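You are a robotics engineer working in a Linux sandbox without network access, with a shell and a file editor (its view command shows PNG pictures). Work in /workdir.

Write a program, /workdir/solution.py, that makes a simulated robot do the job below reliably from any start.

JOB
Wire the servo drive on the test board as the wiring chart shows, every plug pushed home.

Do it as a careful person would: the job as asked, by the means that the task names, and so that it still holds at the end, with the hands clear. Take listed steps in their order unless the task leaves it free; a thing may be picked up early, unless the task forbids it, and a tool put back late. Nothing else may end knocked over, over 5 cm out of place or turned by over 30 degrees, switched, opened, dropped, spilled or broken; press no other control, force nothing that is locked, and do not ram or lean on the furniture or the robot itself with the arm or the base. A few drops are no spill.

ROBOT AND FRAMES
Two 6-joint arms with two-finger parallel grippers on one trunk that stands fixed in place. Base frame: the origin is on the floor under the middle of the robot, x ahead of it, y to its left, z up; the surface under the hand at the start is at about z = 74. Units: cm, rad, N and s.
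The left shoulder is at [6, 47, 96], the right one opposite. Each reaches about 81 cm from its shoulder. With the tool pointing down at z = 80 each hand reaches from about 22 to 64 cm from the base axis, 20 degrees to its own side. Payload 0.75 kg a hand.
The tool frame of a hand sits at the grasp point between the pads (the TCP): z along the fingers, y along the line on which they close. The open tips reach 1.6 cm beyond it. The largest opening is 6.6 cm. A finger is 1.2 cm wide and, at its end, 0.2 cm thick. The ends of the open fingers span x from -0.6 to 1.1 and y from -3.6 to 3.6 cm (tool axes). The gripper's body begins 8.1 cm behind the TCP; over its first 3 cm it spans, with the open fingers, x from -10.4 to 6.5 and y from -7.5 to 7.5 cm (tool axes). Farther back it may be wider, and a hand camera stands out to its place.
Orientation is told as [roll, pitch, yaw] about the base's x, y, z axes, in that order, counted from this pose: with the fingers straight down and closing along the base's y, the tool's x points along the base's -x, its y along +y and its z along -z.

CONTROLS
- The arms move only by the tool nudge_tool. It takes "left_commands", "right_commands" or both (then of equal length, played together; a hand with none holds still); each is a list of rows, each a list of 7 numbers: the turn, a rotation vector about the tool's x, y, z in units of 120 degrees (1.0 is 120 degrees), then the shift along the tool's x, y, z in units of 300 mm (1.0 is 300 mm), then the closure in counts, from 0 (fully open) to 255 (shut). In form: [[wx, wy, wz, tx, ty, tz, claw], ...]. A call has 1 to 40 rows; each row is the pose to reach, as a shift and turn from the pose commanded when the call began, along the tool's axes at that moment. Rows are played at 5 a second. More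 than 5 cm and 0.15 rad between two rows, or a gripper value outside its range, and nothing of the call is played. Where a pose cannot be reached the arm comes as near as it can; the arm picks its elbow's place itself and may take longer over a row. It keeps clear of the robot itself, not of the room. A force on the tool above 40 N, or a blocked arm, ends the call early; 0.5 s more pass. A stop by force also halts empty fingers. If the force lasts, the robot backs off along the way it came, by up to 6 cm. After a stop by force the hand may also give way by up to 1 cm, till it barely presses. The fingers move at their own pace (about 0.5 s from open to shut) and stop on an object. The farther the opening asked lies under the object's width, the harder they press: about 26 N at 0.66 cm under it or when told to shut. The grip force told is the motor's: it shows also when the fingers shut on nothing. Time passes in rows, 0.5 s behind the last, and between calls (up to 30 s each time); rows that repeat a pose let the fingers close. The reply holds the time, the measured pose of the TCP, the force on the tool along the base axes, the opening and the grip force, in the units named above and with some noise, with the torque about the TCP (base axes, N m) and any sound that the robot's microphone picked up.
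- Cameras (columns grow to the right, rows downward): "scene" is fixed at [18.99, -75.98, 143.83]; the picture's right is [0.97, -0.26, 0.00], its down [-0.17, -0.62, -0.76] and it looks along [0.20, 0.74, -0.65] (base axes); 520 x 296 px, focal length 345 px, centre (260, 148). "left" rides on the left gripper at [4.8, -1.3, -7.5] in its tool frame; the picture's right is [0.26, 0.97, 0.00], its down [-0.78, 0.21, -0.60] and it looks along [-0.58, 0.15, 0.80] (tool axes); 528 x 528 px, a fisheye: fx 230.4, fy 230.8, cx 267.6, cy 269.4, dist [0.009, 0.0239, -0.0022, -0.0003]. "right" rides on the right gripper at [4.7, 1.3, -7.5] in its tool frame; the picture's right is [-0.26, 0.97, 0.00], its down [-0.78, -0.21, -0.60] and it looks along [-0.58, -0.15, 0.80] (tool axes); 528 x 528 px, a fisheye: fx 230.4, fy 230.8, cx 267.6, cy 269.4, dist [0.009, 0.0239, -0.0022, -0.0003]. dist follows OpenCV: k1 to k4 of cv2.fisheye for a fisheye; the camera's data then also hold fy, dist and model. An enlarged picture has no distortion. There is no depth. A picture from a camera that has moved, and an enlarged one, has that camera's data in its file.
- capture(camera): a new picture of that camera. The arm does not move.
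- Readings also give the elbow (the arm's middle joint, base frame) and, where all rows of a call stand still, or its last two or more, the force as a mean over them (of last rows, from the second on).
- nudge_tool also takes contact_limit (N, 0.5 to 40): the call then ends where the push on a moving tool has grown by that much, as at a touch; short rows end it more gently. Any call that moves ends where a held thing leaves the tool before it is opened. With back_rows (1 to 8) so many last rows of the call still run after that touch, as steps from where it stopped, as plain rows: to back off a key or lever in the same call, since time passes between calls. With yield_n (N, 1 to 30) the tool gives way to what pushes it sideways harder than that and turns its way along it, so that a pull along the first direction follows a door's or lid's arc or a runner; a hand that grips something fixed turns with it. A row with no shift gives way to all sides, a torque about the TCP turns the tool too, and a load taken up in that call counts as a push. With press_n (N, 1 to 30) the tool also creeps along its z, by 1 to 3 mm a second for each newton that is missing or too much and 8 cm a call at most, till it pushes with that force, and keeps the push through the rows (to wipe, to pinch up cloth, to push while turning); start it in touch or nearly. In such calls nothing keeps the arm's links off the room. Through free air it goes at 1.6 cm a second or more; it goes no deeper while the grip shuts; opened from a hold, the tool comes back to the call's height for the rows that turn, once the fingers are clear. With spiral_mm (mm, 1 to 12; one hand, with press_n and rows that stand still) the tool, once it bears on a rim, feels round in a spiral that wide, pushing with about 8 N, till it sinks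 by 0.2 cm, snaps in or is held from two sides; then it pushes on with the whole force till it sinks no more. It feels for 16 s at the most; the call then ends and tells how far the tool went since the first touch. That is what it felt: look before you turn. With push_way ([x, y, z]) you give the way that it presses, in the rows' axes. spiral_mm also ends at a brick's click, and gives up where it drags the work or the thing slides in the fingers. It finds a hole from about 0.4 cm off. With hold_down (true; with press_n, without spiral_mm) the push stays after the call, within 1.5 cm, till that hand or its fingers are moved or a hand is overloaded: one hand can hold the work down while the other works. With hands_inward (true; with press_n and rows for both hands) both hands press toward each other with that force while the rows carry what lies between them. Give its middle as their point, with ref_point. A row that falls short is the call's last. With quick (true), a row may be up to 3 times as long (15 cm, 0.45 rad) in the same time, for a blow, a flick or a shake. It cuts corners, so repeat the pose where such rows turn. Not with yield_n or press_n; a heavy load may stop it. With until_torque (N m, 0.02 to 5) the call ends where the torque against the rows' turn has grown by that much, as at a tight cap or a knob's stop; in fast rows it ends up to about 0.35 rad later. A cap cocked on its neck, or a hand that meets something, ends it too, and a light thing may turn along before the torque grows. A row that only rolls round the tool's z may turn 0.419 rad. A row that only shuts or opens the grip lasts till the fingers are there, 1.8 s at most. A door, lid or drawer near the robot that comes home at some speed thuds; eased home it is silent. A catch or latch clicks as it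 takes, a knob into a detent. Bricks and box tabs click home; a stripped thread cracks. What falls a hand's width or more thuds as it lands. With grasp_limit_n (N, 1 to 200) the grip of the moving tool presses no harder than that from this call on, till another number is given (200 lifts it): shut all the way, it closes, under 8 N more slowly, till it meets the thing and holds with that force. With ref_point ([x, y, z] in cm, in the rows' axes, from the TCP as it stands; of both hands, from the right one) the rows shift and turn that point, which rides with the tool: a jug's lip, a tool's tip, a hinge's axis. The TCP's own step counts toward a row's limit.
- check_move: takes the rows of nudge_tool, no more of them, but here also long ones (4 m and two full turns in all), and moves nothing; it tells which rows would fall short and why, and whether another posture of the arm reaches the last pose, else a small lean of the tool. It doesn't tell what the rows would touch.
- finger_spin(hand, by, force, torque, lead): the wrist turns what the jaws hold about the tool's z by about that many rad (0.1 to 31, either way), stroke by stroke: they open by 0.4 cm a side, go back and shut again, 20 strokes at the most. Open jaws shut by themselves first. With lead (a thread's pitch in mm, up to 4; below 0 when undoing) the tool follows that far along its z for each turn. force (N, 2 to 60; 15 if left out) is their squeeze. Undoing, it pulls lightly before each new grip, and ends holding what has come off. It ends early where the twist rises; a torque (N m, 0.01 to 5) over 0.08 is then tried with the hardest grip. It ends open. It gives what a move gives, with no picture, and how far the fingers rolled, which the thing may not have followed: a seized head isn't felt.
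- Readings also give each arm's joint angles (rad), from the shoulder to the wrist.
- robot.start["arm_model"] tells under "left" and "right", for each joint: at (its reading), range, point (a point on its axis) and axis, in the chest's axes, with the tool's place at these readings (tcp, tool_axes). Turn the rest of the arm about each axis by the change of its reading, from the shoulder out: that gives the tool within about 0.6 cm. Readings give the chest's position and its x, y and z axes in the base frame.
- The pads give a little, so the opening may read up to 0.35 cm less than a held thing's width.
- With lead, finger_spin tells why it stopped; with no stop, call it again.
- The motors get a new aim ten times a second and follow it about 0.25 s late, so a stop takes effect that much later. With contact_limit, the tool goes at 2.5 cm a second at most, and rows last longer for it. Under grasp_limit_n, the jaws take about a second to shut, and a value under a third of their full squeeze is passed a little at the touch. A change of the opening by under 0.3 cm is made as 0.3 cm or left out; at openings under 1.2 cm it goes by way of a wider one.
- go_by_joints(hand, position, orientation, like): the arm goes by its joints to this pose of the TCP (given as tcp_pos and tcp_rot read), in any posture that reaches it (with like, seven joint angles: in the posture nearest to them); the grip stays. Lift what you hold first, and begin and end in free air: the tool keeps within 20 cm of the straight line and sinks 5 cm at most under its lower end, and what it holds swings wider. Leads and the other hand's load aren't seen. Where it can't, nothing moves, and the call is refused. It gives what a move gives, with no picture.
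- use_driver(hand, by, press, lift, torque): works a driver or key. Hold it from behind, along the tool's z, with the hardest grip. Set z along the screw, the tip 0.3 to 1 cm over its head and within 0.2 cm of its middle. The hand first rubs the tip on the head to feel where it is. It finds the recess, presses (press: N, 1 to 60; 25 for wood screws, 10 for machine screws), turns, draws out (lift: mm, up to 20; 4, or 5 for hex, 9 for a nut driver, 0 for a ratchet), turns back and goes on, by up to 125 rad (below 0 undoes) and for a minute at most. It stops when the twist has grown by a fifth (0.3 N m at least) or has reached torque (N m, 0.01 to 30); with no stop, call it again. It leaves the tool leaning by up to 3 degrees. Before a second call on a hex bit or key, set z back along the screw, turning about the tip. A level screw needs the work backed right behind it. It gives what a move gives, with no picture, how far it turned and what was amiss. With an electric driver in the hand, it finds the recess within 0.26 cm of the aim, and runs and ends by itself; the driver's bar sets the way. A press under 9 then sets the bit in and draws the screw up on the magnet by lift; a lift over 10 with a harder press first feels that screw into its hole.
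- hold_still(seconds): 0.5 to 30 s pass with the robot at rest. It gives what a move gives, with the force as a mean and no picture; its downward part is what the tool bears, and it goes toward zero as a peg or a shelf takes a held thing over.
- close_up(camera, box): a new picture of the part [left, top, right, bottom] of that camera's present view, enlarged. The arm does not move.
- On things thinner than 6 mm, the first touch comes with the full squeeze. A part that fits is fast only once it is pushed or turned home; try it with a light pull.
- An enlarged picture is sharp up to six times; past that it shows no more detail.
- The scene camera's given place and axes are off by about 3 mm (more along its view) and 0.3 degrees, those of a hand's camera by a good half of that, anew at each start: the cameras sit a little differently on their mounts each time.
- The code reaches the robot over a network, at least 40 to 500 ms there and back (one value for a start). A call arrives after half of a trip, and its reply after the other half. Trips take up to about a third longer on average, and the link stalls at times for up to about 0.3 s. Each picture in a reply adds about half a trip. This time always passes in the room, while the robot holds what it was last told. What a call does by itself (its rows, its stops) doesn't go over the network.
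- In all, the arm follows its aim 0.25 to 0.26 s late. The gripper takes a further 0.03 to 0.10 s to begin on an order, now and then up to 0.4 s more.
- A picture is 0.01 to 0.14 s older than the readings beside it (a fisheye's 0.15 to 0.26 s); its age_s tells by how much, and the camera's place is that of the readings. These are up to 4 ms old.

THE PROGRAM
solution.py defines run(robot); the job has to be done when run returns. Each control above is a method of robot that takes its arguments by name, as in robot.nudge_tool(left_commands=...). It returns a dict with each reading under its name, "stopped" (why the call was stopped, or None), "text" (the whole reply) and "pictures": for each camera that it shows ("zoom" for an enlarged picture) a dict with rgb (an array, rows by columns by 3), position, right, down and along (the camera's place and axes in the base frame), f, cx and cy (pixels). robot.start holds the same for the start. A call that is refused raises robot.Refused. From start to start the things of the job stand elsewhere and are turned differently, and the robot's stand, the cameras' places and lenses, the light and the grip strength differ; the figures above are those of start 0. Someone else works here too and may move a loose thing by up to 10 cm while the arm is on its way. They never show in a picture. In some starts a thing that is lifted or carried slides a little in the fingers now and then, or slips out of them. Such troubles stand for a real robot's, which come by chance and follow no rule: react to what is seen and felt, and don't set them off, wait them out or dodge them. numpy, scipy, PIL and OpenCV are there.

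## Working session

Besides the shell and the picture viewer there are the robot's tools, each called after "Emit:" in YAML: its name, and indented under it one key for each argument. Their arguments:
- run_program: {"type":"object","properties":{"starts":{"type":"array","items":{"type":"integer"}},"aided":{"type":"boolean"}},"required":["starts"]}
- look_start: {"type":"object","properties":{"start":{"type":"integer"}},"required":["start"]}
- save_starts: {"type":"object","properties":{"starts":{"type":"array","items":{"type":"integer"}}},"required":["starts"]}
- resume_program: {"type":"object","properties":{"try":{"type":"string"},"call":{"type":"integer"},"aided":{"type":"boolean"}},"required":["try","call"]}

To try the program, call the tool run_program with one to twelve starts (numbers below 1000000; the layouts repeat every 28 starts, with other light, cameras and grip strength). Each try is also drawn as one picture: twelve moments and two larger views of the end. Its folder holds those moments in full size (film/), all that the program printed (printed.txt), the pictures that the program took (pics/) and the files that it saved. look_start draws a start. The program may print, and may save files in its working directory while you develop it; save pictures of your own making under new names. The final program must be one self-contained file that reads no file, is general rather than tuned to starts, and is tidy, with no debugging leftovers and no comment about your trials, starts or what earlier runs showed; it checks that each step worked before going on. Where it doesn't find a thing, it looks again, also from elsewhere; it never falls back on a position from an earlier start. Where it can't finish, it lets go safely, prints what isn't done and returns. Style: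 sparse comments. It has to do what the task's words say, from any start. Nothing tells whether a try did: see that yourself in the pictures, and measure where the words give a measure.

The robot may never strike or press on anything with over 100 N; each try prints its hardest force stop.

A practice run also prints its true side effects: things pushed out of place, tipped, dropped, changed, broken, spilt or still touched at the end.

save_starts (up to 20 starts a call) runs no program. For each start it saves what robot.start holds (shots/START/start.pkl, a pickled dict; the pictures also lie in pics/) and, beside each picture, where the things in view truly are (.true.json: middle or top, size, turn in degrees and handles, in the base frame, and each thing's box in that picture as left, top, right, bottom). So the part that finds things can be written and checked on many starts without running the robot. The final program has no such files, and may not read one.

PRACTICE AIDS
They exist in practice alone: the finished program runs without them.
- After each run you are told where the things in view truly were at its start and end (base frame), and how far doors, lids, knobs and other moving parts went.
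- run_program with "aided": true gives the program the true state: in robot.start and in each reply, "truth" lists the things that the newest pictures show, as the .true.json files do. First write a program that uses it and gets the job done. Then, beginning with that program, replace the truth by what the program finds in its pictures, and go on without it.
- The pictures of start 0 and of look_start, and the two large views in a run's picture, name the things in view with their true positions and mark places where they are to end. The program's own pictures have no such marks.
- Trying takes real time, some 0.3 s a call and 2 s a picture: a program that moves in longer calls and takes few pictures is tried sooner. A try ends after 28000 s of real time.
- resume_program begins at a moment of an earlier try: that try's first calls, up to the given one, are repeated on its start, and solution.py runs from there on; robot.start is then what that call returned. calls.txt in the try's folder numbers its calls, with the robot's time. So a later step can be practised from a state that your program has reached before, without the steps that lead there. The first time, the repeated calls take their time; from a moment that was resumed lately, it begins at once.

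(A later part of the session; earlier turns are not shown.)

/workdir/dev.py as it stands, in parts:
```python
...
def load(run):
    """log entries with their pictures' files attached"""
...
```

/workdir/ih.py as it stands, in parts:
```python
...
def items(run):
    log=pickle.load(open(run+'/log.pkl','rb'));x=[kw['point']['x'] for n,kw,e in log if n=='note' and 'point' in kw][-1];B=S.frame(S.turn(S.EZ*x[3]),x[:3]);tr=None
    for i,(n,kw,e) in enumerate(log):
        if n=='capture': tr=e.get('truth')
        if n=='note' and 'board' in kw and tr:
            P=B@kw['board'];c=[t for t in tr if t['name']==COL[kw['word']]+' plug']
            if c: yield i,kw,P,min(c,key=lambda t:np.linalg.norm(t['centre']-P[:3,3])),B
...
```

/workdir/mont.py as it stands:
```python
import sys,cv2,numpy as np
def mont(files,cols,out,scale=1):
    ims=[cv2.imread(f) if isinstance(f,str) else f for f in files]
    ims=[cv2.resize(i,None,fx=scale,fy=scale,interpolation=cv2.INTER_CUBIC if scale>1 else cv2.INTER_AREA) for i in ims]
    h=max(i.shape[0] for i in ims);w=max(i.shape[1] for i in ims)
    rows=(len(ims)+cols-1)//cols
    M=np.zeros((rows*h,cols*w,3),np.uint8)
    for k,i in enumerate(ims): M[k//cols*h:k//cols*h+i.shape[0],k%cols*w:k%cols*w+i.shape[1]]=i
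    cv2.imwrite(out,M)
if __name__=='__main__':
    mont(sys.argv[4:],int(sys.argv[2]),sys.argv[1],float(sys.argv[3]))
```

View /workdir/runs/023_start18/film.png

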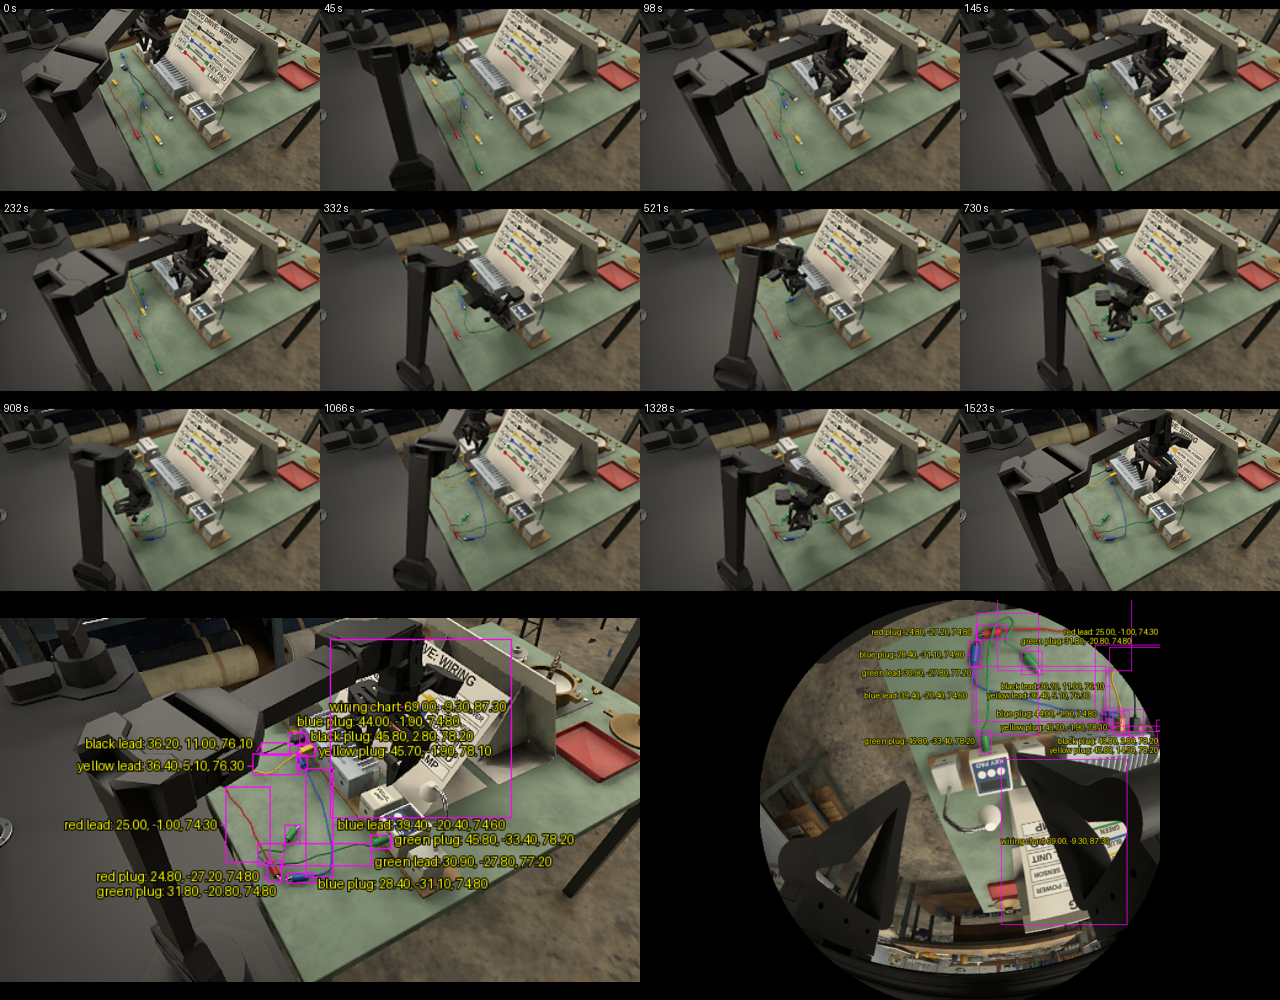

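```bash
cd /workdir && cat z2.py; cat > z3.py <<'E'
import pickle,sys,numpy as np
np.set_printoptions(precision=1,suppress=True,linewidth=200)
log=[e for e in pickle.load(open(f'runs/{sys.argv[1]}/log.pkl','rb')) if e[0]!='note']
h=sys.argv[2]
for i in range(int(sys.argv[3]),int(sys.argv[4])):
    n,kw,r=log[i]
    rows=kw.get(h+'_commands')
    o='right' if h=='left' else 'left'
    ex=[l for l in r['text'].split('\n') if not l.startswith(('left','right','chest','t:','truth','stops so far'))]
    print(i,n[:6],(len(rows),np.array(rows[-1][3:6])*30,round(rows[-1][6])) if rows else ('OTHER' if o+'_commands' in kw else kw.get('hand',kw.get('camera',''))), r.get('t'),np.array(r.get(h+'_tcp_pos')),np.array(r.get(h+'_ft_force')),r.get(h+'_gripper_width'),str(ex)[:150] if ex else '')
E
python3 z3.py 023_start18 right 316 384
```

```text
import pickle,numpy as np,sys
np.set_printoptions(precision=2,suppress=True,linewidth=220)
run,col,hand,a,b=sys.argv[1:6]
log=[x for x in pickle.load(open(f'runs/{run}/log.pkl','rb')) if x[0]!='note']
for i,(n,kw,e) in enumerate(log):
  if int(a)<=i<=int(b) and n not in('capture','close_up'):
    tr=e.get('truth') or []
    p=np.array(e[hand+'_tcp_pos'])
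    c=sorted([t for t in tr if t['name']==col+' plug'],key=lambda t:np.linalg.norm(t['centre']-p))[:1]
    print(i,n[:5],len(kw.get(hand+'_commands',[])),e.get('t'),p,np.array(e[hand+'_tcp_rot']),[(t['centre'],t['yaw'],t['tilt']) for t in c], e.get(hand+'_gripper_width'),e.get(hand+'_gripper_force'),e[hand+'_ft_force'],[l[:150] for l in e['text'].split('\n') if not l.startswith(('left','right','chest','t:','truth','stops so far'))])
316 nudge_ (40, array([-1.7, 37.4,  3.6]), 255) 591.9 [ 38.8 -15.5  81.4] [-2.7 -0.4 -4. ] 1.48 ['stopped in row 8 (right hand): the force on the tool passed its limit at 40 N (the readings are from after the stop); the commanded pose is now the 
317 go_by_ right 593.0 [ 38.7 -15.5  81.4] [ 0.2  2.4 -6.5] 1.48 
318 nudge_ (40, array([ 1.3,  3. , -2.5]), 255) 598.7 [ 41.6 -14.3  81.3] [ 1.6  1.6 -9.9] 1.46 ['stopped in row 23 (right hand): the force on the tool passed its limit at 40 N (the readings are from after the stop); the commanded pose is now the
319 nudge_ OTHER 599.6 [ 41.6 -14.3  81.2] [-0.3 -1.2 -7.3] 1.46 
320 go_by_ left 600.5 [ 41.6 -14.3  81.1] [-0.2 -1.3 -8.7] 1.46 
321 nudge_ OTHER 602.4 [ 41.6 -14.3  81.1] [ 0.1 -1.6 -7.7] 1.46 
322 captur left None None None None ['taken']
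323 nudge_ (2, array([0., 0., 0.]), 152) 608.8 [ 41.7 -14.3  81.1] [-1.6 -3.4 -8.8] 1.78 
324 nudge_ (2, array([-1.5, -0.3, -5.7]), 152) 610.5 [ 41.8 -14.2  81.5] [ 5.1  3.1 -5. ] 1.78 ['stopped in row 2 (right hand): the force on the tool passed its limit at 40 N (the readings are from after the stop); the commanded pose is now the 
325 go_by_ right 611.4 [ 41.6 -14.2  81.4] [ 0.  -1.2 -9.8] 1.51 
326 nudge_ (15, array([ 14.6, -15.9, -19.2]), 0) 612.9 [ 41.3 -14.2  81.5] [ 0.  -0.7 -7.3] 1.85 ['stopped in row 4 (right hand): the force on the tool passed its limit at 41 N (the readings are from after the stop); the commanded pose is now the 
327 nudge_ OTHER 613.8 [ 41.3 -14.1  81.6] [  1.9   2.2 -10.2] 1.42 
328 go_by_ right 614.7 [ 41.3 -14.1  81.6] [ 2.7  2.1 -9.1] 1.42 
329 nudge_ (15, array([ 16.4, -14.7, -18.7]), 0) 616.1 [ 41.  -14.1  81.7] [ 1.4  1.1 -6.1] 1.85 ['stopped in row 4 (right hand): the force on the tool passed its limit at 48 N (the readings are from after the stop); the commanded pose is now the 
330 nudge_ OTHER 617.5 [ 41.1 -13.9  81.8] [ -0.2  -1.1 -10.1] 1.49 
331 go_by_ left 618.4 [ 41.1 -13.9  81.8] [-0.1 -0.8 -9.9] 1.49 
332 nudge_ OTHER 620.3 [ 41.1 -14.   81.8] [-1.2 -1.3 -9.9] 1.49 
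333 captur left None None None None ['taken']
334 nudge_ (2, array([-0.9, -0.6, -5.5]), 0) 622.2 [ 41.2 -13.9  82.2] [ 5.   2.8 -4.9] 2.02 ['stopped in row 2 (right hand): the force on the tool passed its limit at 40 N (the readings are from after the stop); the commanded pose is now the 
335 go_by_ right 623.1 [ 41.1 -13.9  82. ] [ -2.3  -1.  -10.1] 1.64 
336 nudge_ (14, array([ 18.6, -12.9, -17.5]), 0) 624.4 [ 40.6 -14.1  81.9] [ 1.4  1.6 -4.4] 2.47 ['stopped in row 3 (right hand): the force on the tool passed its limit at 43 N (the readings are from after the stop); the commanded pose is now the 
337 nudge_ OTHER 625.8 [ 40.6 -14.   82. ] [ 1.6  0.9 -8.7] 2.16 
338 go_by_ right 626.7 [ 40.6 -14.   82. ] [ 3.   3.6 -8.8] 2.18 
339 nudge_ (14, array([ 19.3, -12. , -17.6]), 0) 628.0 [ 40.2 -14.2  81.9] [ 1.9  1.9 -3.2] 2.54 ['stopped in row 3 (right hand): the force on the tool passed its limit at 42 N (the readings are from after the stop); the commanded pose is now the 
340 nudge_ OTHER 629.4 [ 40.4 -14.1  82. ] [ 2.   0.7 -8.7] 2.25 
341 go_by_ left 630.3 [ 40.4 -14.1  82. ] [ 1.4  0.7 -7.8] 2.25 
342 nudge_ OTHER 632.2 [ 40.4 -14.2  82. ] [ 0.2 -0.3 -5.5] 2.27 
343 captur left None None None None ['taken']
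344 nudge_ (2, array([-0.5, -0.5, -5.5]), 0) 633.8 [ 40.6 -14.7  83.8] [  8.   -0.2 -14. ] 2.66 ['heard: pop']
345 go_by_ right 634.8 [ 40.4 -14.8  84.5] [-6.  -3.4  1. ] 6.53 
346 nudge_ (14, array([ 19.9, -10.6, -14.8]), 0) 638.3 [ 40.7 -35.9 100. ] [ 0.8  1.5 -5.2] 6.53 
347 captur right None None None None ['taken']
348 nudge_ OTHER 639.7 [ 40.7 -35.9 100. ] [ 1.7  1.6 -6.6] 6.53 
349 nudge_ OTHER 643.0 [ 40.7 -36.  100. ] [ 0.7  1.  -5.9] 6.53 
350 captur left None None None None ['taken']
351 nudge_ OTHER 646.8 [ 40.7 -35.9 100. ] [ 0.  -0.1 -5.9] 6.53 
352 captur left None None None None ['taken']
353 nudge_ (13, array([ 0. , 23.2,  0.4]), 0) 650.6 [ 40.7 -13.   99.8] [ -9.6 -11.   -4.6] 6.53 
354 captur right None None None None ['taken']
355 nudge_ (13, array([  0.2, -23.4,   0.5]), 0) 654.4 [ 40.5 -35.9  99.8] [9.9 3.6 1.4] 6.53 
356 captur right None None None None ['taken']
357 nudge_ (13, array([-0.3, 16.8, 20. ]), 178) 659.4 [ 40.8 -20.3  80.2] [2.  0.  5.2] 2.02 
358 captur right None None None None ['taken']
359 nudge_ (5, array([0.6, 0.2, 4.9]), 178) 661.6 [ 40.8 -20.3  75.5] [-1.5 -1.1 12.3] 2.03 
360 nudge_ (2, array([0., 0., 0.]), 255) 662.9 [ 41.1 -20.7  75.5] [ 1.7 -3.7 11. ] 0.29 
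361 nudge_ (14, array([11.2, -6.1, -1.4]), 255) 666.4 [ 35.3 -31.7  75.8] [1.6 1.5 5.1] 0.29 
362 nudge_ (2, array([0., 0., 0.]), 197) 667.7 [ 35.3 -31.7  75.8] [2.4 1.3 3.5] 1.48 
363 nudge_ (4, array([ -1.9,  -0.5, -10.2]), 197) 669.2 [ 35.5 -31.8  84.7] [ 0.5  0.7 -5.9] 1.48 
364 nudge_ OTHER 670.0 [ 35.5 -31.8  84.9] [ 1.4  1.2 -6.5] 1.48 
365 nudge_ (10, array([ -3.2,  -6.6, -13.8]), 0) 673.2 [ 40.6 -36.  100. ] [-8.2 -2.9 -4.6] 6.61 
366 captur right None None None None ['taken']
367 nudge_ OTHER 676.9 [ 40.6 -36.  100. ] [-8.  -2.6 -3.2] 6.61 
368 captur left None None None None ['taken']
369 nudge_ OTHER 680.7 [ 40.7 -36.  100. ] [-9.1 -2.5 -3.5] 6.61 
370 captur left None None None None ['taken']
371 nudge_ (13, array([ 0.2, 23.1, -1. ]), 0) 684.5 [ 40.8 -13.   99.8] [-10.5 -10.7  -4.4] 6.61 
372 captur right None None None None ['taken']
373 nudge_ (13, array([  0.2, -23.2,   0.5]), 0) 688.3 [ 40.5 -35.9  99.8] [10.2  4.7  2.2] 6.61 
374 captur right None None None None ['taken']
375 nudge_ (13, array([ 6. ,  4. , 20.4]), 178) 693.5 [ 34.6 -32.8  80.6] [-0.7  2.3  2.5] 2.05 
376 captur right None None None None ['taken']
377 nudge_ (5, array([0.9, 0.7, 4.5]), 178) 694.9 [ 34.9 -32.6  79.4] [-1.4 -0.7  1.5] 2.05 
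378 nudge_ (2, array([0., 0., 0.]), 255) 696.4 [ 34.9 -32.6  79.5] [0.6 1.1 0.9] 0.0 
379 nudge_ (12, array([-7.4,  6. ,  3.5]), 255) 699.5 [ 39.7 -24.4  78.9] [-5.4 -3.1  5.2] 0.0 
380 nudge_ (2, array([0., 0., 0.]), 209) 701.2 [ 39.7 -24.4  78.9] [ 0.8 -0.4  0.4] 1.21 
381 nudge_ (4, array([-4. , -0.8, -9.2]), 209) 702.7 [ 39.5 -24.6  87.5] [-1.3  0.  -5.8] 1.21 
382 nudge_ OTHER 703.5 [ 39.5 -24.6  87.5] [-0.1  0.8 -6.1] 1.21 
383 nudge_ (11, array([ -2.2, -12.3, -13.8]), 0) 706.5 [ 40.8 -35.9 103.4] [-10.4  -2.3  -5.5] 6.59 
```

```bash
cd /workdir && python3 - <<'E'
import pickle,glob,re
from collections import Counter
log=[e for e in pickle.load(open('runs/023_start18/log.pkl','rb')) if e[0]!='note']
for i in (377,):
    n,kw,r=log[i]
    print(kw); print({k:v for k,v in r.items() if k not in('text','truth','pictures')}); print('\n'.join(l for l in r['text'].split('\n') if not l.startswith('truth')))
C=Counter()
for f in glob.glob('runs/02[0-3]*/log.pkl'):
    for n,kw,r in pickle.load(open(f,'rb')):
        if n=='note': continue
        for l in r.get('text','').split('\n'):
            if not l.startswith('truth'): C[re.sub(r'[-\d.]+','#',l)[:200]]+=1
for k,v in C.most_common(60): print(v,k)
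E
```

```text
{'right_commands': [[0.0018227984297960204, -0.006781170274040321, 7.307025702613752e-05, 0.004361984160494358, -0.0013526239415594906, 0.029927826471769947, 177.72727272727275], [0.00010236034767817229, -0.020550164761542682, 0.00027884542598634565, 0.0035734485128941173, 0.0026270508766129317, 0.06938831637150027, 177.72727272727275], [-0.007434863756710721, -0.02567043642016589, 0.00037816203511737887, 0.014816953496659362, 0.014716417104670162, 0.10897687935452893, 177.72727272727275], [-0.011977346503353817, -0.026862312486925263, 0.0005008866229419304, 0.03151082541208415, 0.022635052114366044, 0.14878478898268857, 177.72727272727275], [-0.011977346503353806, -0.026862312486925288, 0.000500886622941916, 0.03151082541208415, 0.022635052114366044, 0.14878478898268857, 177.72727272727275]]}
{'stopped': None, 't': 694.9, 'left_tcp_pos': [39.93, 34.59, 100.61], 'left_tcp_rot': [-0.014, 0.035, 0.075], 'left_ft_force': [11.1, -3.6, 2.5], 'left_moment': [0.05, 0.3, 0.02], 'left_gripper_width': 6.59, 'left_gripper_force': 0.3, 'left_joint angles': [0.335, 0.038, 0.0, 1.707, 0.028, 1.424, 0.405], 'left_elbow': [12.7, 44.69, 125.69], 'right_tcp_pos': [34.85, -32.65, 79.44], 'right_tcp_rot': [-0.04, -0.436, 0.387], 'right_ft_force': [-1.4, -0.7, 1.5], 'right_moment': [-0.22, -0.04, -0.17], 'right_gripper_width': 2.05, 'right_gripper_force': 0.0, 'right_joint angles': [0.52, 0.169, 0.0, 2.525, -1.356, 0.098, 1.475], 'right_elbow': [15.49, -41.6, 124.6], 'right hand out of reach, approached as far as the arm can': "row 2 (row 2: the arm can't take that pose from this posture; short by 0.9 cm and 0.017 rad)", "right joints allow a turn about the tool's z of": [1.571, -4.712], 'chest position': [0.01, 0.01, 95.98], 'chest axes': [[1.0, 0.0, 0.0], [0.0, 1.0, 0.0], [0.0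, 0.0, 1.0]], 'stops so far': '8, the hardest at 48 N'}
t: 694.9
left_tcp_pos: [39.93, 34.59, 100.61]
left_tcp_rot: [-0.014, 0.035, 0.075]
left_ft_force: [11.1, -3.6, 2.5]
left_moment: [0.05, 0.3, 0.02]
left_gripper_width: 6.59
left_gripper_force: 0.3
left_joint angles: [0.335, 0.038, 0.0, 1.707, 0.028, 1.424, 0.405]
left_elbow: [12.7, 44.69, 125.69]
right_tcp_pos: [34.85, -32.65, 79.44]
right_tcp_rot: [-0.04, -0.436, 0.387]
right_ft_force: [-1.4, -0.7, 1.5]
right_moment: [-0.22, -0.04, -0.17]
right_gripper_width: 2.05
right_gripper_force: 0.0
right_joint angles: [0.52, 0.169, 0.0, 2.525, -1.356, 0.098, 1.475]
right_elbow: [15.49, -41.6, 124.6]
right hand out of reach, approached as far as the arm can: row 2 (row 2: the arm can't take that pose from this posture; short by 0.9 cm and 0.017 rad)
right joints allow a turn about the tool's z of: [1.571, -4.712]
chest position: [0.01, 0.01, 95.98]
chest axes: [[1.0, 0.0, 0.0], [0.0, 1.0, 0.0], [0.0, 0.0, 1.0]]
stops so far: 8, the hardest at 48 N
13015 t: #
13015 left_tcp_pos: [#, #, #]
13015 left_tcp_rot: [#, #, #]
13015 left_ft_force: [#, #, #]
13015 left_moment: [#, #, #]
13015 left_gripper_width: #
13015 left_gripper_force: #
13015 left_joint angles: [#, #, #, #, #, #, #]
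13015 left_elbow: [#, #, #]
13015 right_tcp_pos: [#, #, #]
13015 right_tcp_rot: [#, #, #]
13015 right_ft_force: [#, #, #]
13015 right_moment: [#, #, #]
13015 right_gripper_width: #
13015 right_gripper_force: #
13015 right_joint angles: [#, #, #, #, #, #, #]
13015 right_elbow: [#, #, #]
13015 chest position: [#, #, #]
13015 chest axes: [[#, #, #], [#, #, #], [#, #, #]]
7253 stops so far: #, the hardest at # N
6652 left joints allow a turn about the tool's z of: [#, #]
6309 left_mean force: [#, #, #]
6309 right_mean force: [#, #, #]
5990 right joints allow a turn about the tool's z of: [#, #]
4478 taken
773 # times; it has an f, cx and cy of its own
302 heard: snap
237 stops so far: #
91 stopped in row # (left hand): the force on the tool passed its limit at # N (the readings are from after the stop); the commanded pose is now the measured one
56 stopped in row # (right hand): the force on the tool passed its limit at # N (the readings are from after the stop); the commanded pose is now the measured one
11 heard: pop
9 stopped in row # (right hand): the arm was blocked; the commanded pose is now the measured one
3 stopped in row # (left hand): the arm was blocked; the commanded pose is now the measured one
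2 stopped in row # (right hand): the arm was blocked (hand on something outside); the commanded pose is now the measured one
2 heard: thud
2 right hand out of reach, approached as far as the arm can: row # (row #: the arm can't take that pose from this posture; short by # cm and # rad)
1 stopped in row # (right hand): the held thing left the tool; the commanded pose is now the measured one
```

```bash
cd /workdir && python3 z3.py 023_start18 right 302 317; cat pic.py; python3 pic.py 3 0.8 023s18:191 023s18:308 023s18:312 023s18:322 023s18:354 023s18:356
```

```text
302 nudge_ OTHER 560.2 [ 40.6 -36.1 100. ] [-0.4 -0.5 -6.4] 6.61 
303 nudge_ OTHER 563.5 [ 40.6 -36.1 100. ] [ 0.2  0.9 -5.9] 6.61 
304 captur left None None None None ['taken']
305 nudge_ OTHER 567.3 [ 40.6 -36.1 100. ] [ 0.5 -0.6 -5. ] 6.61 
306 captur left None None None None ['taken']
307 nudge_ (13, array([-0.1, 23.2,  0.4]), 0) 571.2 [ 40.8 -13.   99.8] [ -9.8 -10.2  -4.9] 6.61 
308 captur right None None None None ['taken']
309 nudge_ (13, array([  0.2, -23.2,   0.5]), 0) 575.0 [ 40.4 -35.8  99.9] [10.4  4.7  1.3] 6.61 
310 captur right None None None None ['taken']
311 nudge_ (36, array([ 1.9, 22.9, 19.7]), 143) 584.8 [ 38.6 -13.9  80.3] [1.1 1.2 3.6] 2.9 
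312 captur right None None None None ['taken']
313 nudge_ (5, array([ 1.7, -0.5,  4.4]), 143) 586.9 [ 39.1 -13.9  75.5] [-8.7 -7.6  4.7] 2.92 
314 nudge_ (2, array([0., 0., 0.]), 255) 588.2 [ 39.2 -13.8  75.5] [-2.1 -1.7  6.7] 1.48 
315 nudge_ (4, array([-0.9,  0.2, -8.5]), 255) 589.7 [ 39.2 -14.   81.7] [ 1.1  0.4 -7.6] 1.48 
316 nudge_ (40, array([-1.7, 37.4,  3.6]), 255) 591.9 [ 38.8 -15.5  81.4] [-2.7 -0.4 -4. ] 1.48 ['stopped in row 8 (right hand): the force on the tool passed its limit at 40 N (the readings are from after the stop); the commanded pose is now the 
import sys
from dev import *
# pic.py cols scale run:call ...   first picture at or after that call
cache={};ims=[]
for a in sys.argv[3:]:
    r,c=a.split(':');r='runs/'+r.replace('s','_start')
    log=cache.setdefault(r,None) or [x for x in load(r) if x[0]!='note'];cache[r]=log
    i,f=[(i,p['file']) for i,(n,kw,e) in enumerate(log) if i>=int(c) for p in e.get('pictures',{}).values()][0]
    im=cv2.imread(f);cv2.putText(im,f"{r[9:]} {i}",(3,20),0,0.7,(0,255,255),2);ims.append(im)
mont(ims,int(sys.argv[1]),'v/a.png',float(sys.argv[2]))
```

View /workdir/v/a.png

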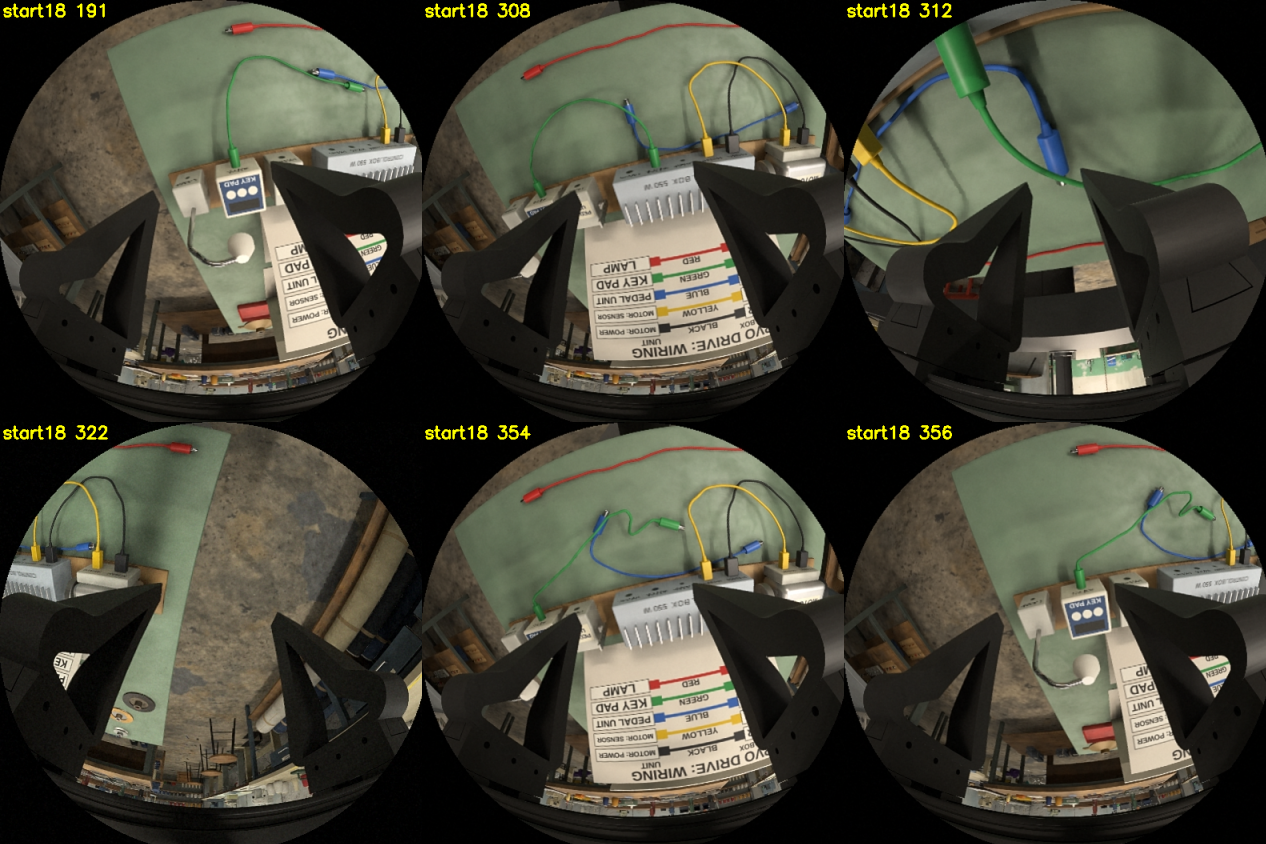

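```bash
cd /workdir && awk '/== call 27 /,/== call 137/' runs/023_start19/o.txt | cut -c1-200 | head -70; python3 pic.py 3 0.8 023s19:37 023s19:44 023s19:83 023s19:90 023s19:96 023s19:240
```

```text
== call 27 t=60 cpu=18 home 0
  [('black', 2, np.int64(0)), ('yellow', 2, np.int64(0)), ('red', 2, np.int64(0)), ('green', 2, np.int64(0)), ('blue', 2, np.int64(0))] [-4.03 30.23] False
   effort 25.87 0.75 0.0
PLAN black 25.87 left [0.5, -0.25, 0, -0.55, 0.9, 0.0] direct
close [ 0.47 -0.1   0.11  0.   -0.    0.04] [np.float32(0.65), np.float32(0.35)]
  along -0.55 [0. 0. 0.] True
  along -0.1 [0. 0. 0.] True
  along -1.0 [0. 0. 0.] True
  along 0.35 [0. 0. 0.] True
down [-0.16 -0.32 -0.41  0.   -0.    0.  ] dz 0.5 [-12.21   7.33  15.9 ] None
grip 2.3 None
EXP 35.5
in hand [ 0.32  0.05  0.06  0.04 -0.01  0.  ] 0.61 0 2.11
  run [-0.35 -0.07  0.12] T[ 0.85 -0.88 -0.36] -2 90
  run [-0.39 -0.09  0.01] T[ 0.85 -0.88 -0.46] -2 90
  run [-0.45 -0.06  0.03] T[ 0.75 -0.88 -0.46] -2 90
  in [ 0.1   0.02 -0.06] T[ 1.35 -0.79 -0.46] -2 90
  E4 [ 0.16  0.08 -0.07] [ 9.  1. -5.] T[ 1.35 -0.79 -0.56] -2 90 
  E8 [ 0.18  0.08 -0.11] [12.  2. -3.] T[ 1.35 -0.79 -0.56] -2 90 
  E12 [ 0.16  0.11 -0.12] [16. -1. -0.] T[ 1.35 -0.79 -0.56] -2 90 
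  E15 [ 0.19  0.13 -0.1 ] [20.  2. -3.] T[ 1.35 -0.79 -0.56] -2 90 
enter 15 0.19
in hand [ 0.42  0.04  0.04  0.02 -0.11 -0.02] 0.42 0 2.11
  run [-0.3  -0.02  0.06] T[ 0.85 -0.88 -0.36] -2 86
  run [-0.56 -0.14  0.05] T[ 0.54 -0.97 -0.36] -2 85
  run [-0.45 -0.01 -0.02] T[ 0.75 -0.88 -0.46] -2 85
  in [ 0.06  0.06 -0.08] T[ 1.25 -0.79 -0.46] -1 85
  E4 [ 0.19  0.28 -0.02] [ 4. -1.  1.] T[ 1.36 -0.59 -0.46] -1 85 
  E8 [ 0.24  0.3  -0.04] [13.  2. -6.] T[ 1.36 -0.59 -0.46] -1 85 
  E12 [ 0.23  0.31 -0.05] [16.  1. -5.] T[ 1.36 -0.59 -0.46] -1 85 
  E15 [ 0.23  0.32 -0.04] [19.  1. -2.] T[ 1.36 -0.59 -0.46] -1 85 
enter 15 0.23
  run [-0.46 -0.04 -0.02] T[ 0.75 -0.88 -0.26] -2 86
  in [ 0.04  0.14 -0.08] T[ 1.25 -0.79 -0.36] -1 86
  E4 [ 0.2   0.23 -0.07] [ 6.  0. -1.] T[ 1.36 -0.59 -0.26] -1 86 
  E8 [ 0.23  0.26 -0.06] [12.  2. -3.] T[ 1.35 -0.69 -0.26] -1 85 
  E12 [ 0.26  0.29 -0.03] [18.  4. -7.] T[ 1.35 -0.69 -0.26] 0 85 
  E15 [ 0.26  0.28 -0.03] [19.  4. -4.] T[ 1.35 -0.69 -0.26] 0 85 
enter 15 0.26
  F12 [ 0.26  0.29 -0.04] [-2.84  0.25 -0.02] [14.  7. -4.] T[ 1.35 -0.69 -0.26] 0 85 0 
  F15 [ 0.26  0.28 -0.03] [-2.84  0.23 -0.01] [17.  3. -5.] T[ 1.35 -0.69 -0.26] 0 85 -3 
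  F18 [ 0.28  0.29 -0.02] [-2.82  0.25 -0.  ] [20.  2. -5.] T[ 1.35 -0.69 -0.26] 0 85 -4 
  F21 [ 0.3   0.29 -0.01] [-2.8   0.25  0.01] [26.  1. -7.] T[ 1.35 -0.69 -0.26] 0 85 -5 
  F24 [0.31 0.26 0.  ] [-2.79  0.24  0.03] [30. -3. -5.] T[ 1.35 -0.69 -0.26] 0 85 -6 
  F27 [0.42 0.28 0.06] [-2.67  0.23  0.08] [32.  0. -8.] T[ 1.35 -0.69 -0.16] 0 84 -5 
  F37 [0.68 0.2  0.15] [-2.42  0.14  0.17] [-9.  8.  3.] T[ 1.25 -0.69 -0.16] 1 78 -5 ['stopped in row 2 (left hand): the forc
push 37 0.68 
== call 81 t=142 cpu=24 home 0
PLAN black 25.87 left [0.5, 0.0, 0.0, -0.55, 1.3, 0.0] direct RESEAT
examine black 25.87 False [-0.01 -0.04  0.01 -0.    0.    0.01] 0.17 0 T[ 0.9   1.22 -3.56] 25 90
== call 86 t=146 cpu=25 home 0
  [('black', 2, np.int64(0)), ('yellow', 2, np.int64(0)), ('red', 2, np.int64(0)), ('green', 2, np.int64(0)), ('blue', 2, np.int64(0))] [-3.47 26.73] False
   effort 25.87 0.0 0.0
PLAN black 25.87 left [0.5, 0, 0, -0.55, 1.3, 0.0] direct
close [0.12 0.46 0.37 0.   0.   0.05] [np.float32(-0.59), np.float32(0.33)]
TROUBLE the plug is not where it was seen 
== call 104 t=175 cpu=29 home 0
  [('black', 2, np.int64(0)), ('yellow', 2, np.int64(0)), ('red', 2, np.int64(0)), ('green', 2, np.int64(0)), ('blue', 2, np.int64(0))] [-3.47 26.73] False
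   effort 25.87 0.0 0.0
PLAN black 25.87 left [0.5, 0, 0, -0.55, 1.3, 0.0] direct
close [ 0.15  0.44  0.34 -0.    0.    0.02] [np.float32(0.0), np.float32(0.32)]
TROUBLE the plug is not where it was seen 
== call 121 t=206 cpu=35 home 0
  [('black', 2, np.int64(0)), ('yellow', 2, np.int64(0)), ('red', 2, np.int64(0)), ('green', 2, np.int64(0)), ('blue', 2, np.int64(0))] [-3.47 26.73] False
PLAN black 25.87 left [TOW direct [-11.16  21.19] 0.94 [-8.52  1.58] end [-3.47 26.73]
grip 0.29 None -0.19999999999999996 0.99807197
== call 137 t=235 cpu=40 home 0
```

View /workdir/v/a.png

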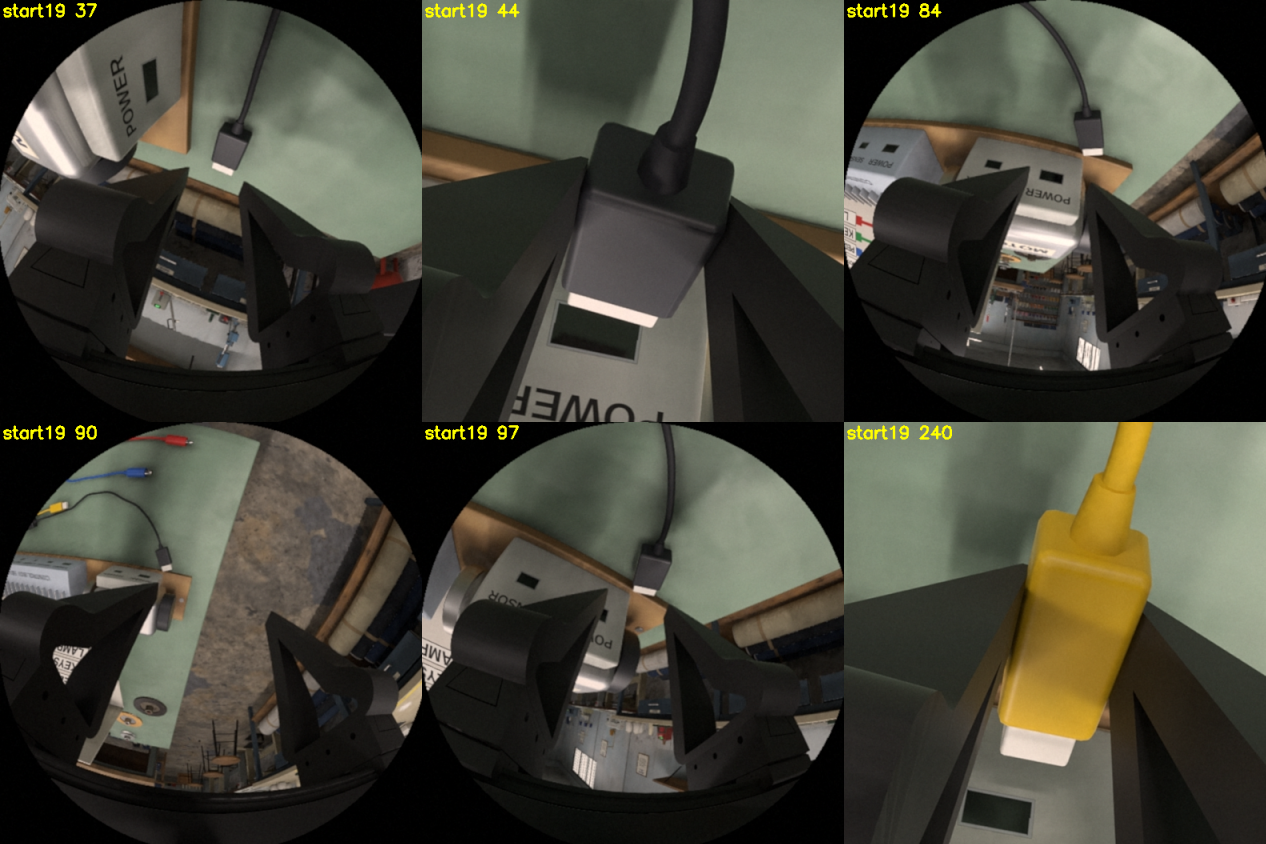

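```bash
cd /workdir && cat ov.py dev.py; head -4 runs/023_start19/o.txt; awk '/== call 223 /,/== call 321/' runs/023_start19/o.txt | cut -c1-200 | head -40
```

```text
import sys
from dev import *
# ov.py cols scale run:from:to[:max]  overlays of notes between those calls
ims=[]
for a in sys.argv[3:]:
    r,lo,hi,*m=a.split(':');r='runs/'+r.replace('s','_start');log=load(r)
    call=np.cumsum([x[0]!='note' for x in log])-1
    ims+=overlays(r,lambda i,kw:int(lo)<=call[i]<=int(hi),float(sys.argv[2]))[:int(m[0]) if m else 99]
mont(ims,int(sys.argv[1]),'v/a.png',1.0)
import pickle,glob,json,cv2,numpy as np
from kin import *
from mont import mont
np.set_printoptions(precision=3,suppress=True,linewidth=200)
def load(run):
    """log entries with their pictures' files attached"""
    log=pickle.load(open(run+'/log.pkl','rb'))
    files=sorted(glob.glob(run+'/pics/*.png'),key=lambda f:int(f.split('/')[-1].split('_')[0]))
    later=[f for f in files if not f.split('/')[-1].startswith('000_')];k=0
    for name,kw,e in log:
        for c,p in e.get('pictures',{}).items():
            if name=='start': p['file']=f'{run}/pics/000_{c}.png'
            else:
                p['file']=later[k] if k<len(later) else None;k+=1
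                assert p['file'] is None or p['file'].endswith(c+'.png'),(p['file'],c)
    return log
def withrgb(p):
    return dict(p,rgb=cv2.imread(p['file'])[:,:,::-1].copy())
class Cam:
    def __init__(s,p):
        s.p=np.array(p['position'],float);R=np.array([p['right'],p['down'],p['along']],float).T
        u,_,v=np.linalg.svd(R);s.R=u@v
        s.f=np.array([p['f'],p.get('fy',p['f'])]);s.c=np.array([p['cx'],p['cy']])-0.5
        s.k=np.array(p['dist']) if p.get('model')=='fisheye' else None
    def proj(s,P,R=None,p=None):
        X=(np.asarray(P)-(s.p if p is None else p))@(s.R if R is None else R)
        if s.k is None: return X[...,:2]/np.maximum(X[...,2:],1e-6)*s.f+s.c
        r=np.hypot(X[...,0],X[...,1])+1e-12;t=np.arctan2(r,X[...,2]);t2=t*t
        d=t*(1+t2*(s.k[0]+t2*(s.k[1]+t2*(s.k[2]+t2*s.k[3]))))
        return X[...,:2]*(d/r)[...,None]*s.f+s.c
    def ray(s,uv):
        m=(np.asarray(uv,float)-s.c)/s.f
        if s.k is None: X=np.concatenate([m,np.ones(m.shape[:-1]+(1,))],-1)
        else:
            d=np.linalg.norm(m,axis=-1)+1e-12;t=d.copy()
            for _ in range(8):
                t2=t*t;t=d/(1+t2*(s.k[0]+t2*(s.k[1]+t2*(s.k[2]+t2*s.k[3]))))
            X=np.concatenate([m*(np.sin(t)/d)[...,None],np.cos(t)[...,None]],-1)
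        return X/np.linalg.norm(X,axis=-1,keepdims=True)@s.R.T
def views(run,cal=None,learn=True):
    """replays the calibration over a log; yields (index, view, entry of last move)"""
    import S
    log=load(run);cal=cal or S.Calibration();last=None;out=[];got=False
    for i,(n,kw,e) in enumerate(log):
        if 'left_tcp_pos' in e: last=e
        if n in('capture','close_up') and kw['camera']!='scene':
            h=kw['camera'];p=list(e['pictures'].values())[0]
            q=S.joints_for(h,S.read_pose(last,h));v=S.View(withrgb(p),h,q,last[h+'_gripper_width']);v.file=p['file'];v.tool=S.read_pose(last,h);v.truth=e.get('truth');v.last=last
            if n=='capture':
                if not got: got=cal.acquire(v);v.n=99
                else: v.n=len(cal.observe(v,learn))
            else: v.T=out[-1].T if np.allclose(out[-1].read,v.read,atol=0.02) else cal.camera(v);v.n=-1
            out.append(v)
    return cal,out
def chain(run):
    """(hand, commanded q, measured q, wrench, entry) for each move"""
    import S
    from scipy.spatial.transform import Rotation
    log=load(run);aim={h:S.read_pose(log[0][2],h) for h in S.SIDE};out=[]
    for n,kw,e in log:
        if n=='go_by_joints': aim[kw['hand']]=S.frame(Rotation.from_euler('xyz',kw['orientation']).as_matrix()@S.DOWN,kw['position'])
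        if n=='nudge_tool':
            for h in S.SIDE:
                if h+'_commands' in kw:
                    r=np.array(kw[h+'_commands'][-1]);aim[h]=S.stepped(aim[h],np.r_[r[3:6]*30,r[:3]*2*np.pi/3])
                    if e['stopped']: aim[h]=S.read_pose(e,h)
                    out.append((h,S.joints_for(h,aim[h]),S.joints_for(h,S.read_pose(e,h)),np.r_[e[h+'_ft_force'],e[h+'_moment']],e))
    return out
def jac(h,q):
    import S
    T=S.forward(h,q);return np.array([np.r_[(S.forward(h,q+1e-5*d)[:3,3]-T[:3,3])/100,S.turn_of(S.forward(h,q+1e-5*d)[:3,:3]@T[:3,:3].T)]/1e-5 for d in np.eye(6)]).T
def overlays(run,scale=0.6):
    """zooms followed by a note with P (camera frame) and col"""
    import S
    log=load(run);ims=[];p=None
    for n,kw,e in log:
        if n in('close_up','capture'): p=list(e['pictures'].values())[0]
        if n=='note' and 'P' in kw and 'col' in kw and p['file']:
            v=S.View(withrgb(p),'left',None);im=(255*(v.rgb[:,:,::-1]/255.)**0.7).astype(np.uint8).copy()
            for C,c in ((S.BODIES,(255,0,255)),(S.TIPS,(0,0,255))):
                for u in v.pixels(S.apply(kw['P'],S.hull_points(v,kw['P'],C[kw['col']],50)[0])): cv2.circle(im,tuple(int(round(a)) for a in u),1+(n!='capture' and v.k is None),c,-1)
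            cv2.putText(im,p['file'].split('/')[-1][:4]+' '+str(kw.get('txt','')),(5,25),0,0.8,(0,255,255),2)
            ims.append(cv2.resize(im,None,fx=scale,fy=scale,interpolation=cv2.INTER_AREA))
    return ims
def overlays(run,pick=lambda i,kw:True,scale=0.5,crop=True):
    import S
    log=load(run);ims=[];p=None
    for i,(n,kw,e) in enumerate(log):
        if n in('close_up','capture'): p=list(e['pictures'].values())[0]
        if n=='note' and 'P' in kw and p['file'] and pick(i,kw):
            v=S.View(withrgb(p),'left',None);l=S.Lead(kw['word'],'');im=(255*(v.rgb[:,:,::-1]/255.)**0.75).astype(np.uint8).copy();k=1;o=np.zeros(2)
            if v.k is not None:
                c=np.clip(v.pixels(kw['P'][:3,3]),88,440).astype(int);o=c-88;k=3;im=cv2.resize(im[o[1]:o[1]+176,o[0]:o[0]+176],None,fx=3,fy=3,interpolation=cv2.INTER_CUBIC)
            for C,c in ((l.body,(255,0,255)),(l.tip,(0,0,255))):
                for u in v.pixels(S.apply(kw['P'],S.hull_points(v,kw['P'],C,40)[0])): cv2.circle(im,tuple(int(round(a)) for a in (u-o+.5)*k-.5),2,c,-1)
            im=cv2.resize(im,(int(528*scale),)*2,interpolation=cv2.INTER_AREA)
            cv2.putText(im,f"{i} {kw.get('txt','')}",(3,14),0,0.5,(0,255,255),1);ims.append(im)
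    return ims
chart 0.71 1.06 {'POWER': 'black', 'SENSOR': 'yellow', 'LAMP': 'red', 'KEYS': 'green', 'PEDAL': 'blue'}
[46.58 -0.41 78.25  0.03] 
 [-0.03 -0.02  0.01  0.07  0.08 -0.    0.19  0.05 -0.13 -0.   -0.   -0.01] 
 [ 0.02 -0.01  0.    0.02 -0.03 -0.07 -0.02  0.02  0.04 -0.    0.   -0.  ]
== call 223 t=391 cpu=67 home 0
  [('black', 2, np.int64(0)), ('yellow', 2, np.int64(0)), ('red', 2, np.int64(0)), ('green', 2, np.int64(0)), ('blue', 2, np.int64(0))] [-11.26   2.73] False
   effort 20.87 0.87 0.0
PLAN yellow 20.87 left [0.15, 0, 0, -0.55, 1.3, 0.0] direct
close [ 0.4  -0.55  0.01 -0.    0.   -0.03] [np.float32(1.14)]
  along -0.55 [0. 0. 0.] True
  along -0.1 [0. 0. 0.] True
  along -1.0 [0. 0. 0.] True
  along 0.35 [0. 0. 0.] False
down [-0.22  0.09 -0.39 -0.   -0.01  0.  ] dz 0.41 [-5.12  6.64 17.4 ] None
grip 1.49 None
EXP 44.4
in hand [-0.3   0.    0.42 -0.   -0.01  0.02] 0.84 0 1.49
  run [-0.45 -0.13  0.07] T[ 0.88 -0.85 -0.47] -2 90
  run [-0.46 -0.02 -0.02] T[ 0.89 -0.75 -0.57] -2 90
  in [-0.19 -0.08 -0.12] T[ 1.18 -0.86 -0.67] -2 90
  E4 [-0.17 -0.06 -0.12] [ 6.  2. -2.] T[ 1.18 -0.86 -0.67] -2 90 
  E8 [-0.16 -0.05 -0.11] [11. -0. -0.] T[ 1.18 -0.86 -0.67] -2 90 
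enter 8 -0.16
in hand [-0.31  0.    0.43 -0.   -0.01  0.01] 0.83 0 1.49
  run [-0.48 -0.09  0.06] T[ 0.88 -0.85 -0.47] -2 90
  run [-0.45 -0.   -0.03] T[ 0.89 -0.75 -0.57] -2 90
  in [-0.21  0.   -0.11] T[ 1.19 -0.76 -0.67] -2 90
  E4 [-0.2   0.02 -0.16] [11. -2. -1.] T[ 1.19 -0.76 -0.67] -2 90 
  E8 [-0.19  0.04 -0.15] [13.  3. -0.] T[ 1.19 -0.76 -0.67] -2 90 
enter 8 -0.19
  run [-0.45  0.11 -0.09] T[ 0.99 -0.65 -0.47] -2 90
  run [-0.49 -0.    0.06] T[ 0.89 -0.75 -0.37] -3 91
  in [-0.21 -0.09 -0.08] T[ 1.18 -0.86 -0.47] -3 90
  E4 [-0.19 -0.04 -0.1 ] [11. -1. -4.] T[ 1.19 -0.76 -0.47] -2 90 
  E8 [-0.18 -0.03 -0.09] [14.  1. -3.] T[ 1.18 -0.86 -0.47] -2 90 
enter 8 -0.18
  run [-0.46 -0.01 -0.06] T[ 0.89 -0.75 -0.87] -3 91
  in [-0.22  0.   -0.13] T[ 1.19 -0.76 -0.87] -3 90
  E4 [-0.2   0.03 -0.13] [10. -1. -2.] T[ 1.19 -0.76 -0.87] -2 90 
  E8 [-0.2   0.04 -0.12] [12.  2. -2.] T[ 1.19 -0.76 -0.87] -2 90 
enter 8 -0.2
  run [-0.5   0.08  0.08] T[ 0.89 -0.65 -0.47] -3 91
  run [-0.39  0.    0.05] T[ 0.99 -0.75 -0.57] -3 91
  in [-0.19 -0.08 -0.07] T[ 1.19 -0.86 -0.67] -3 90
```

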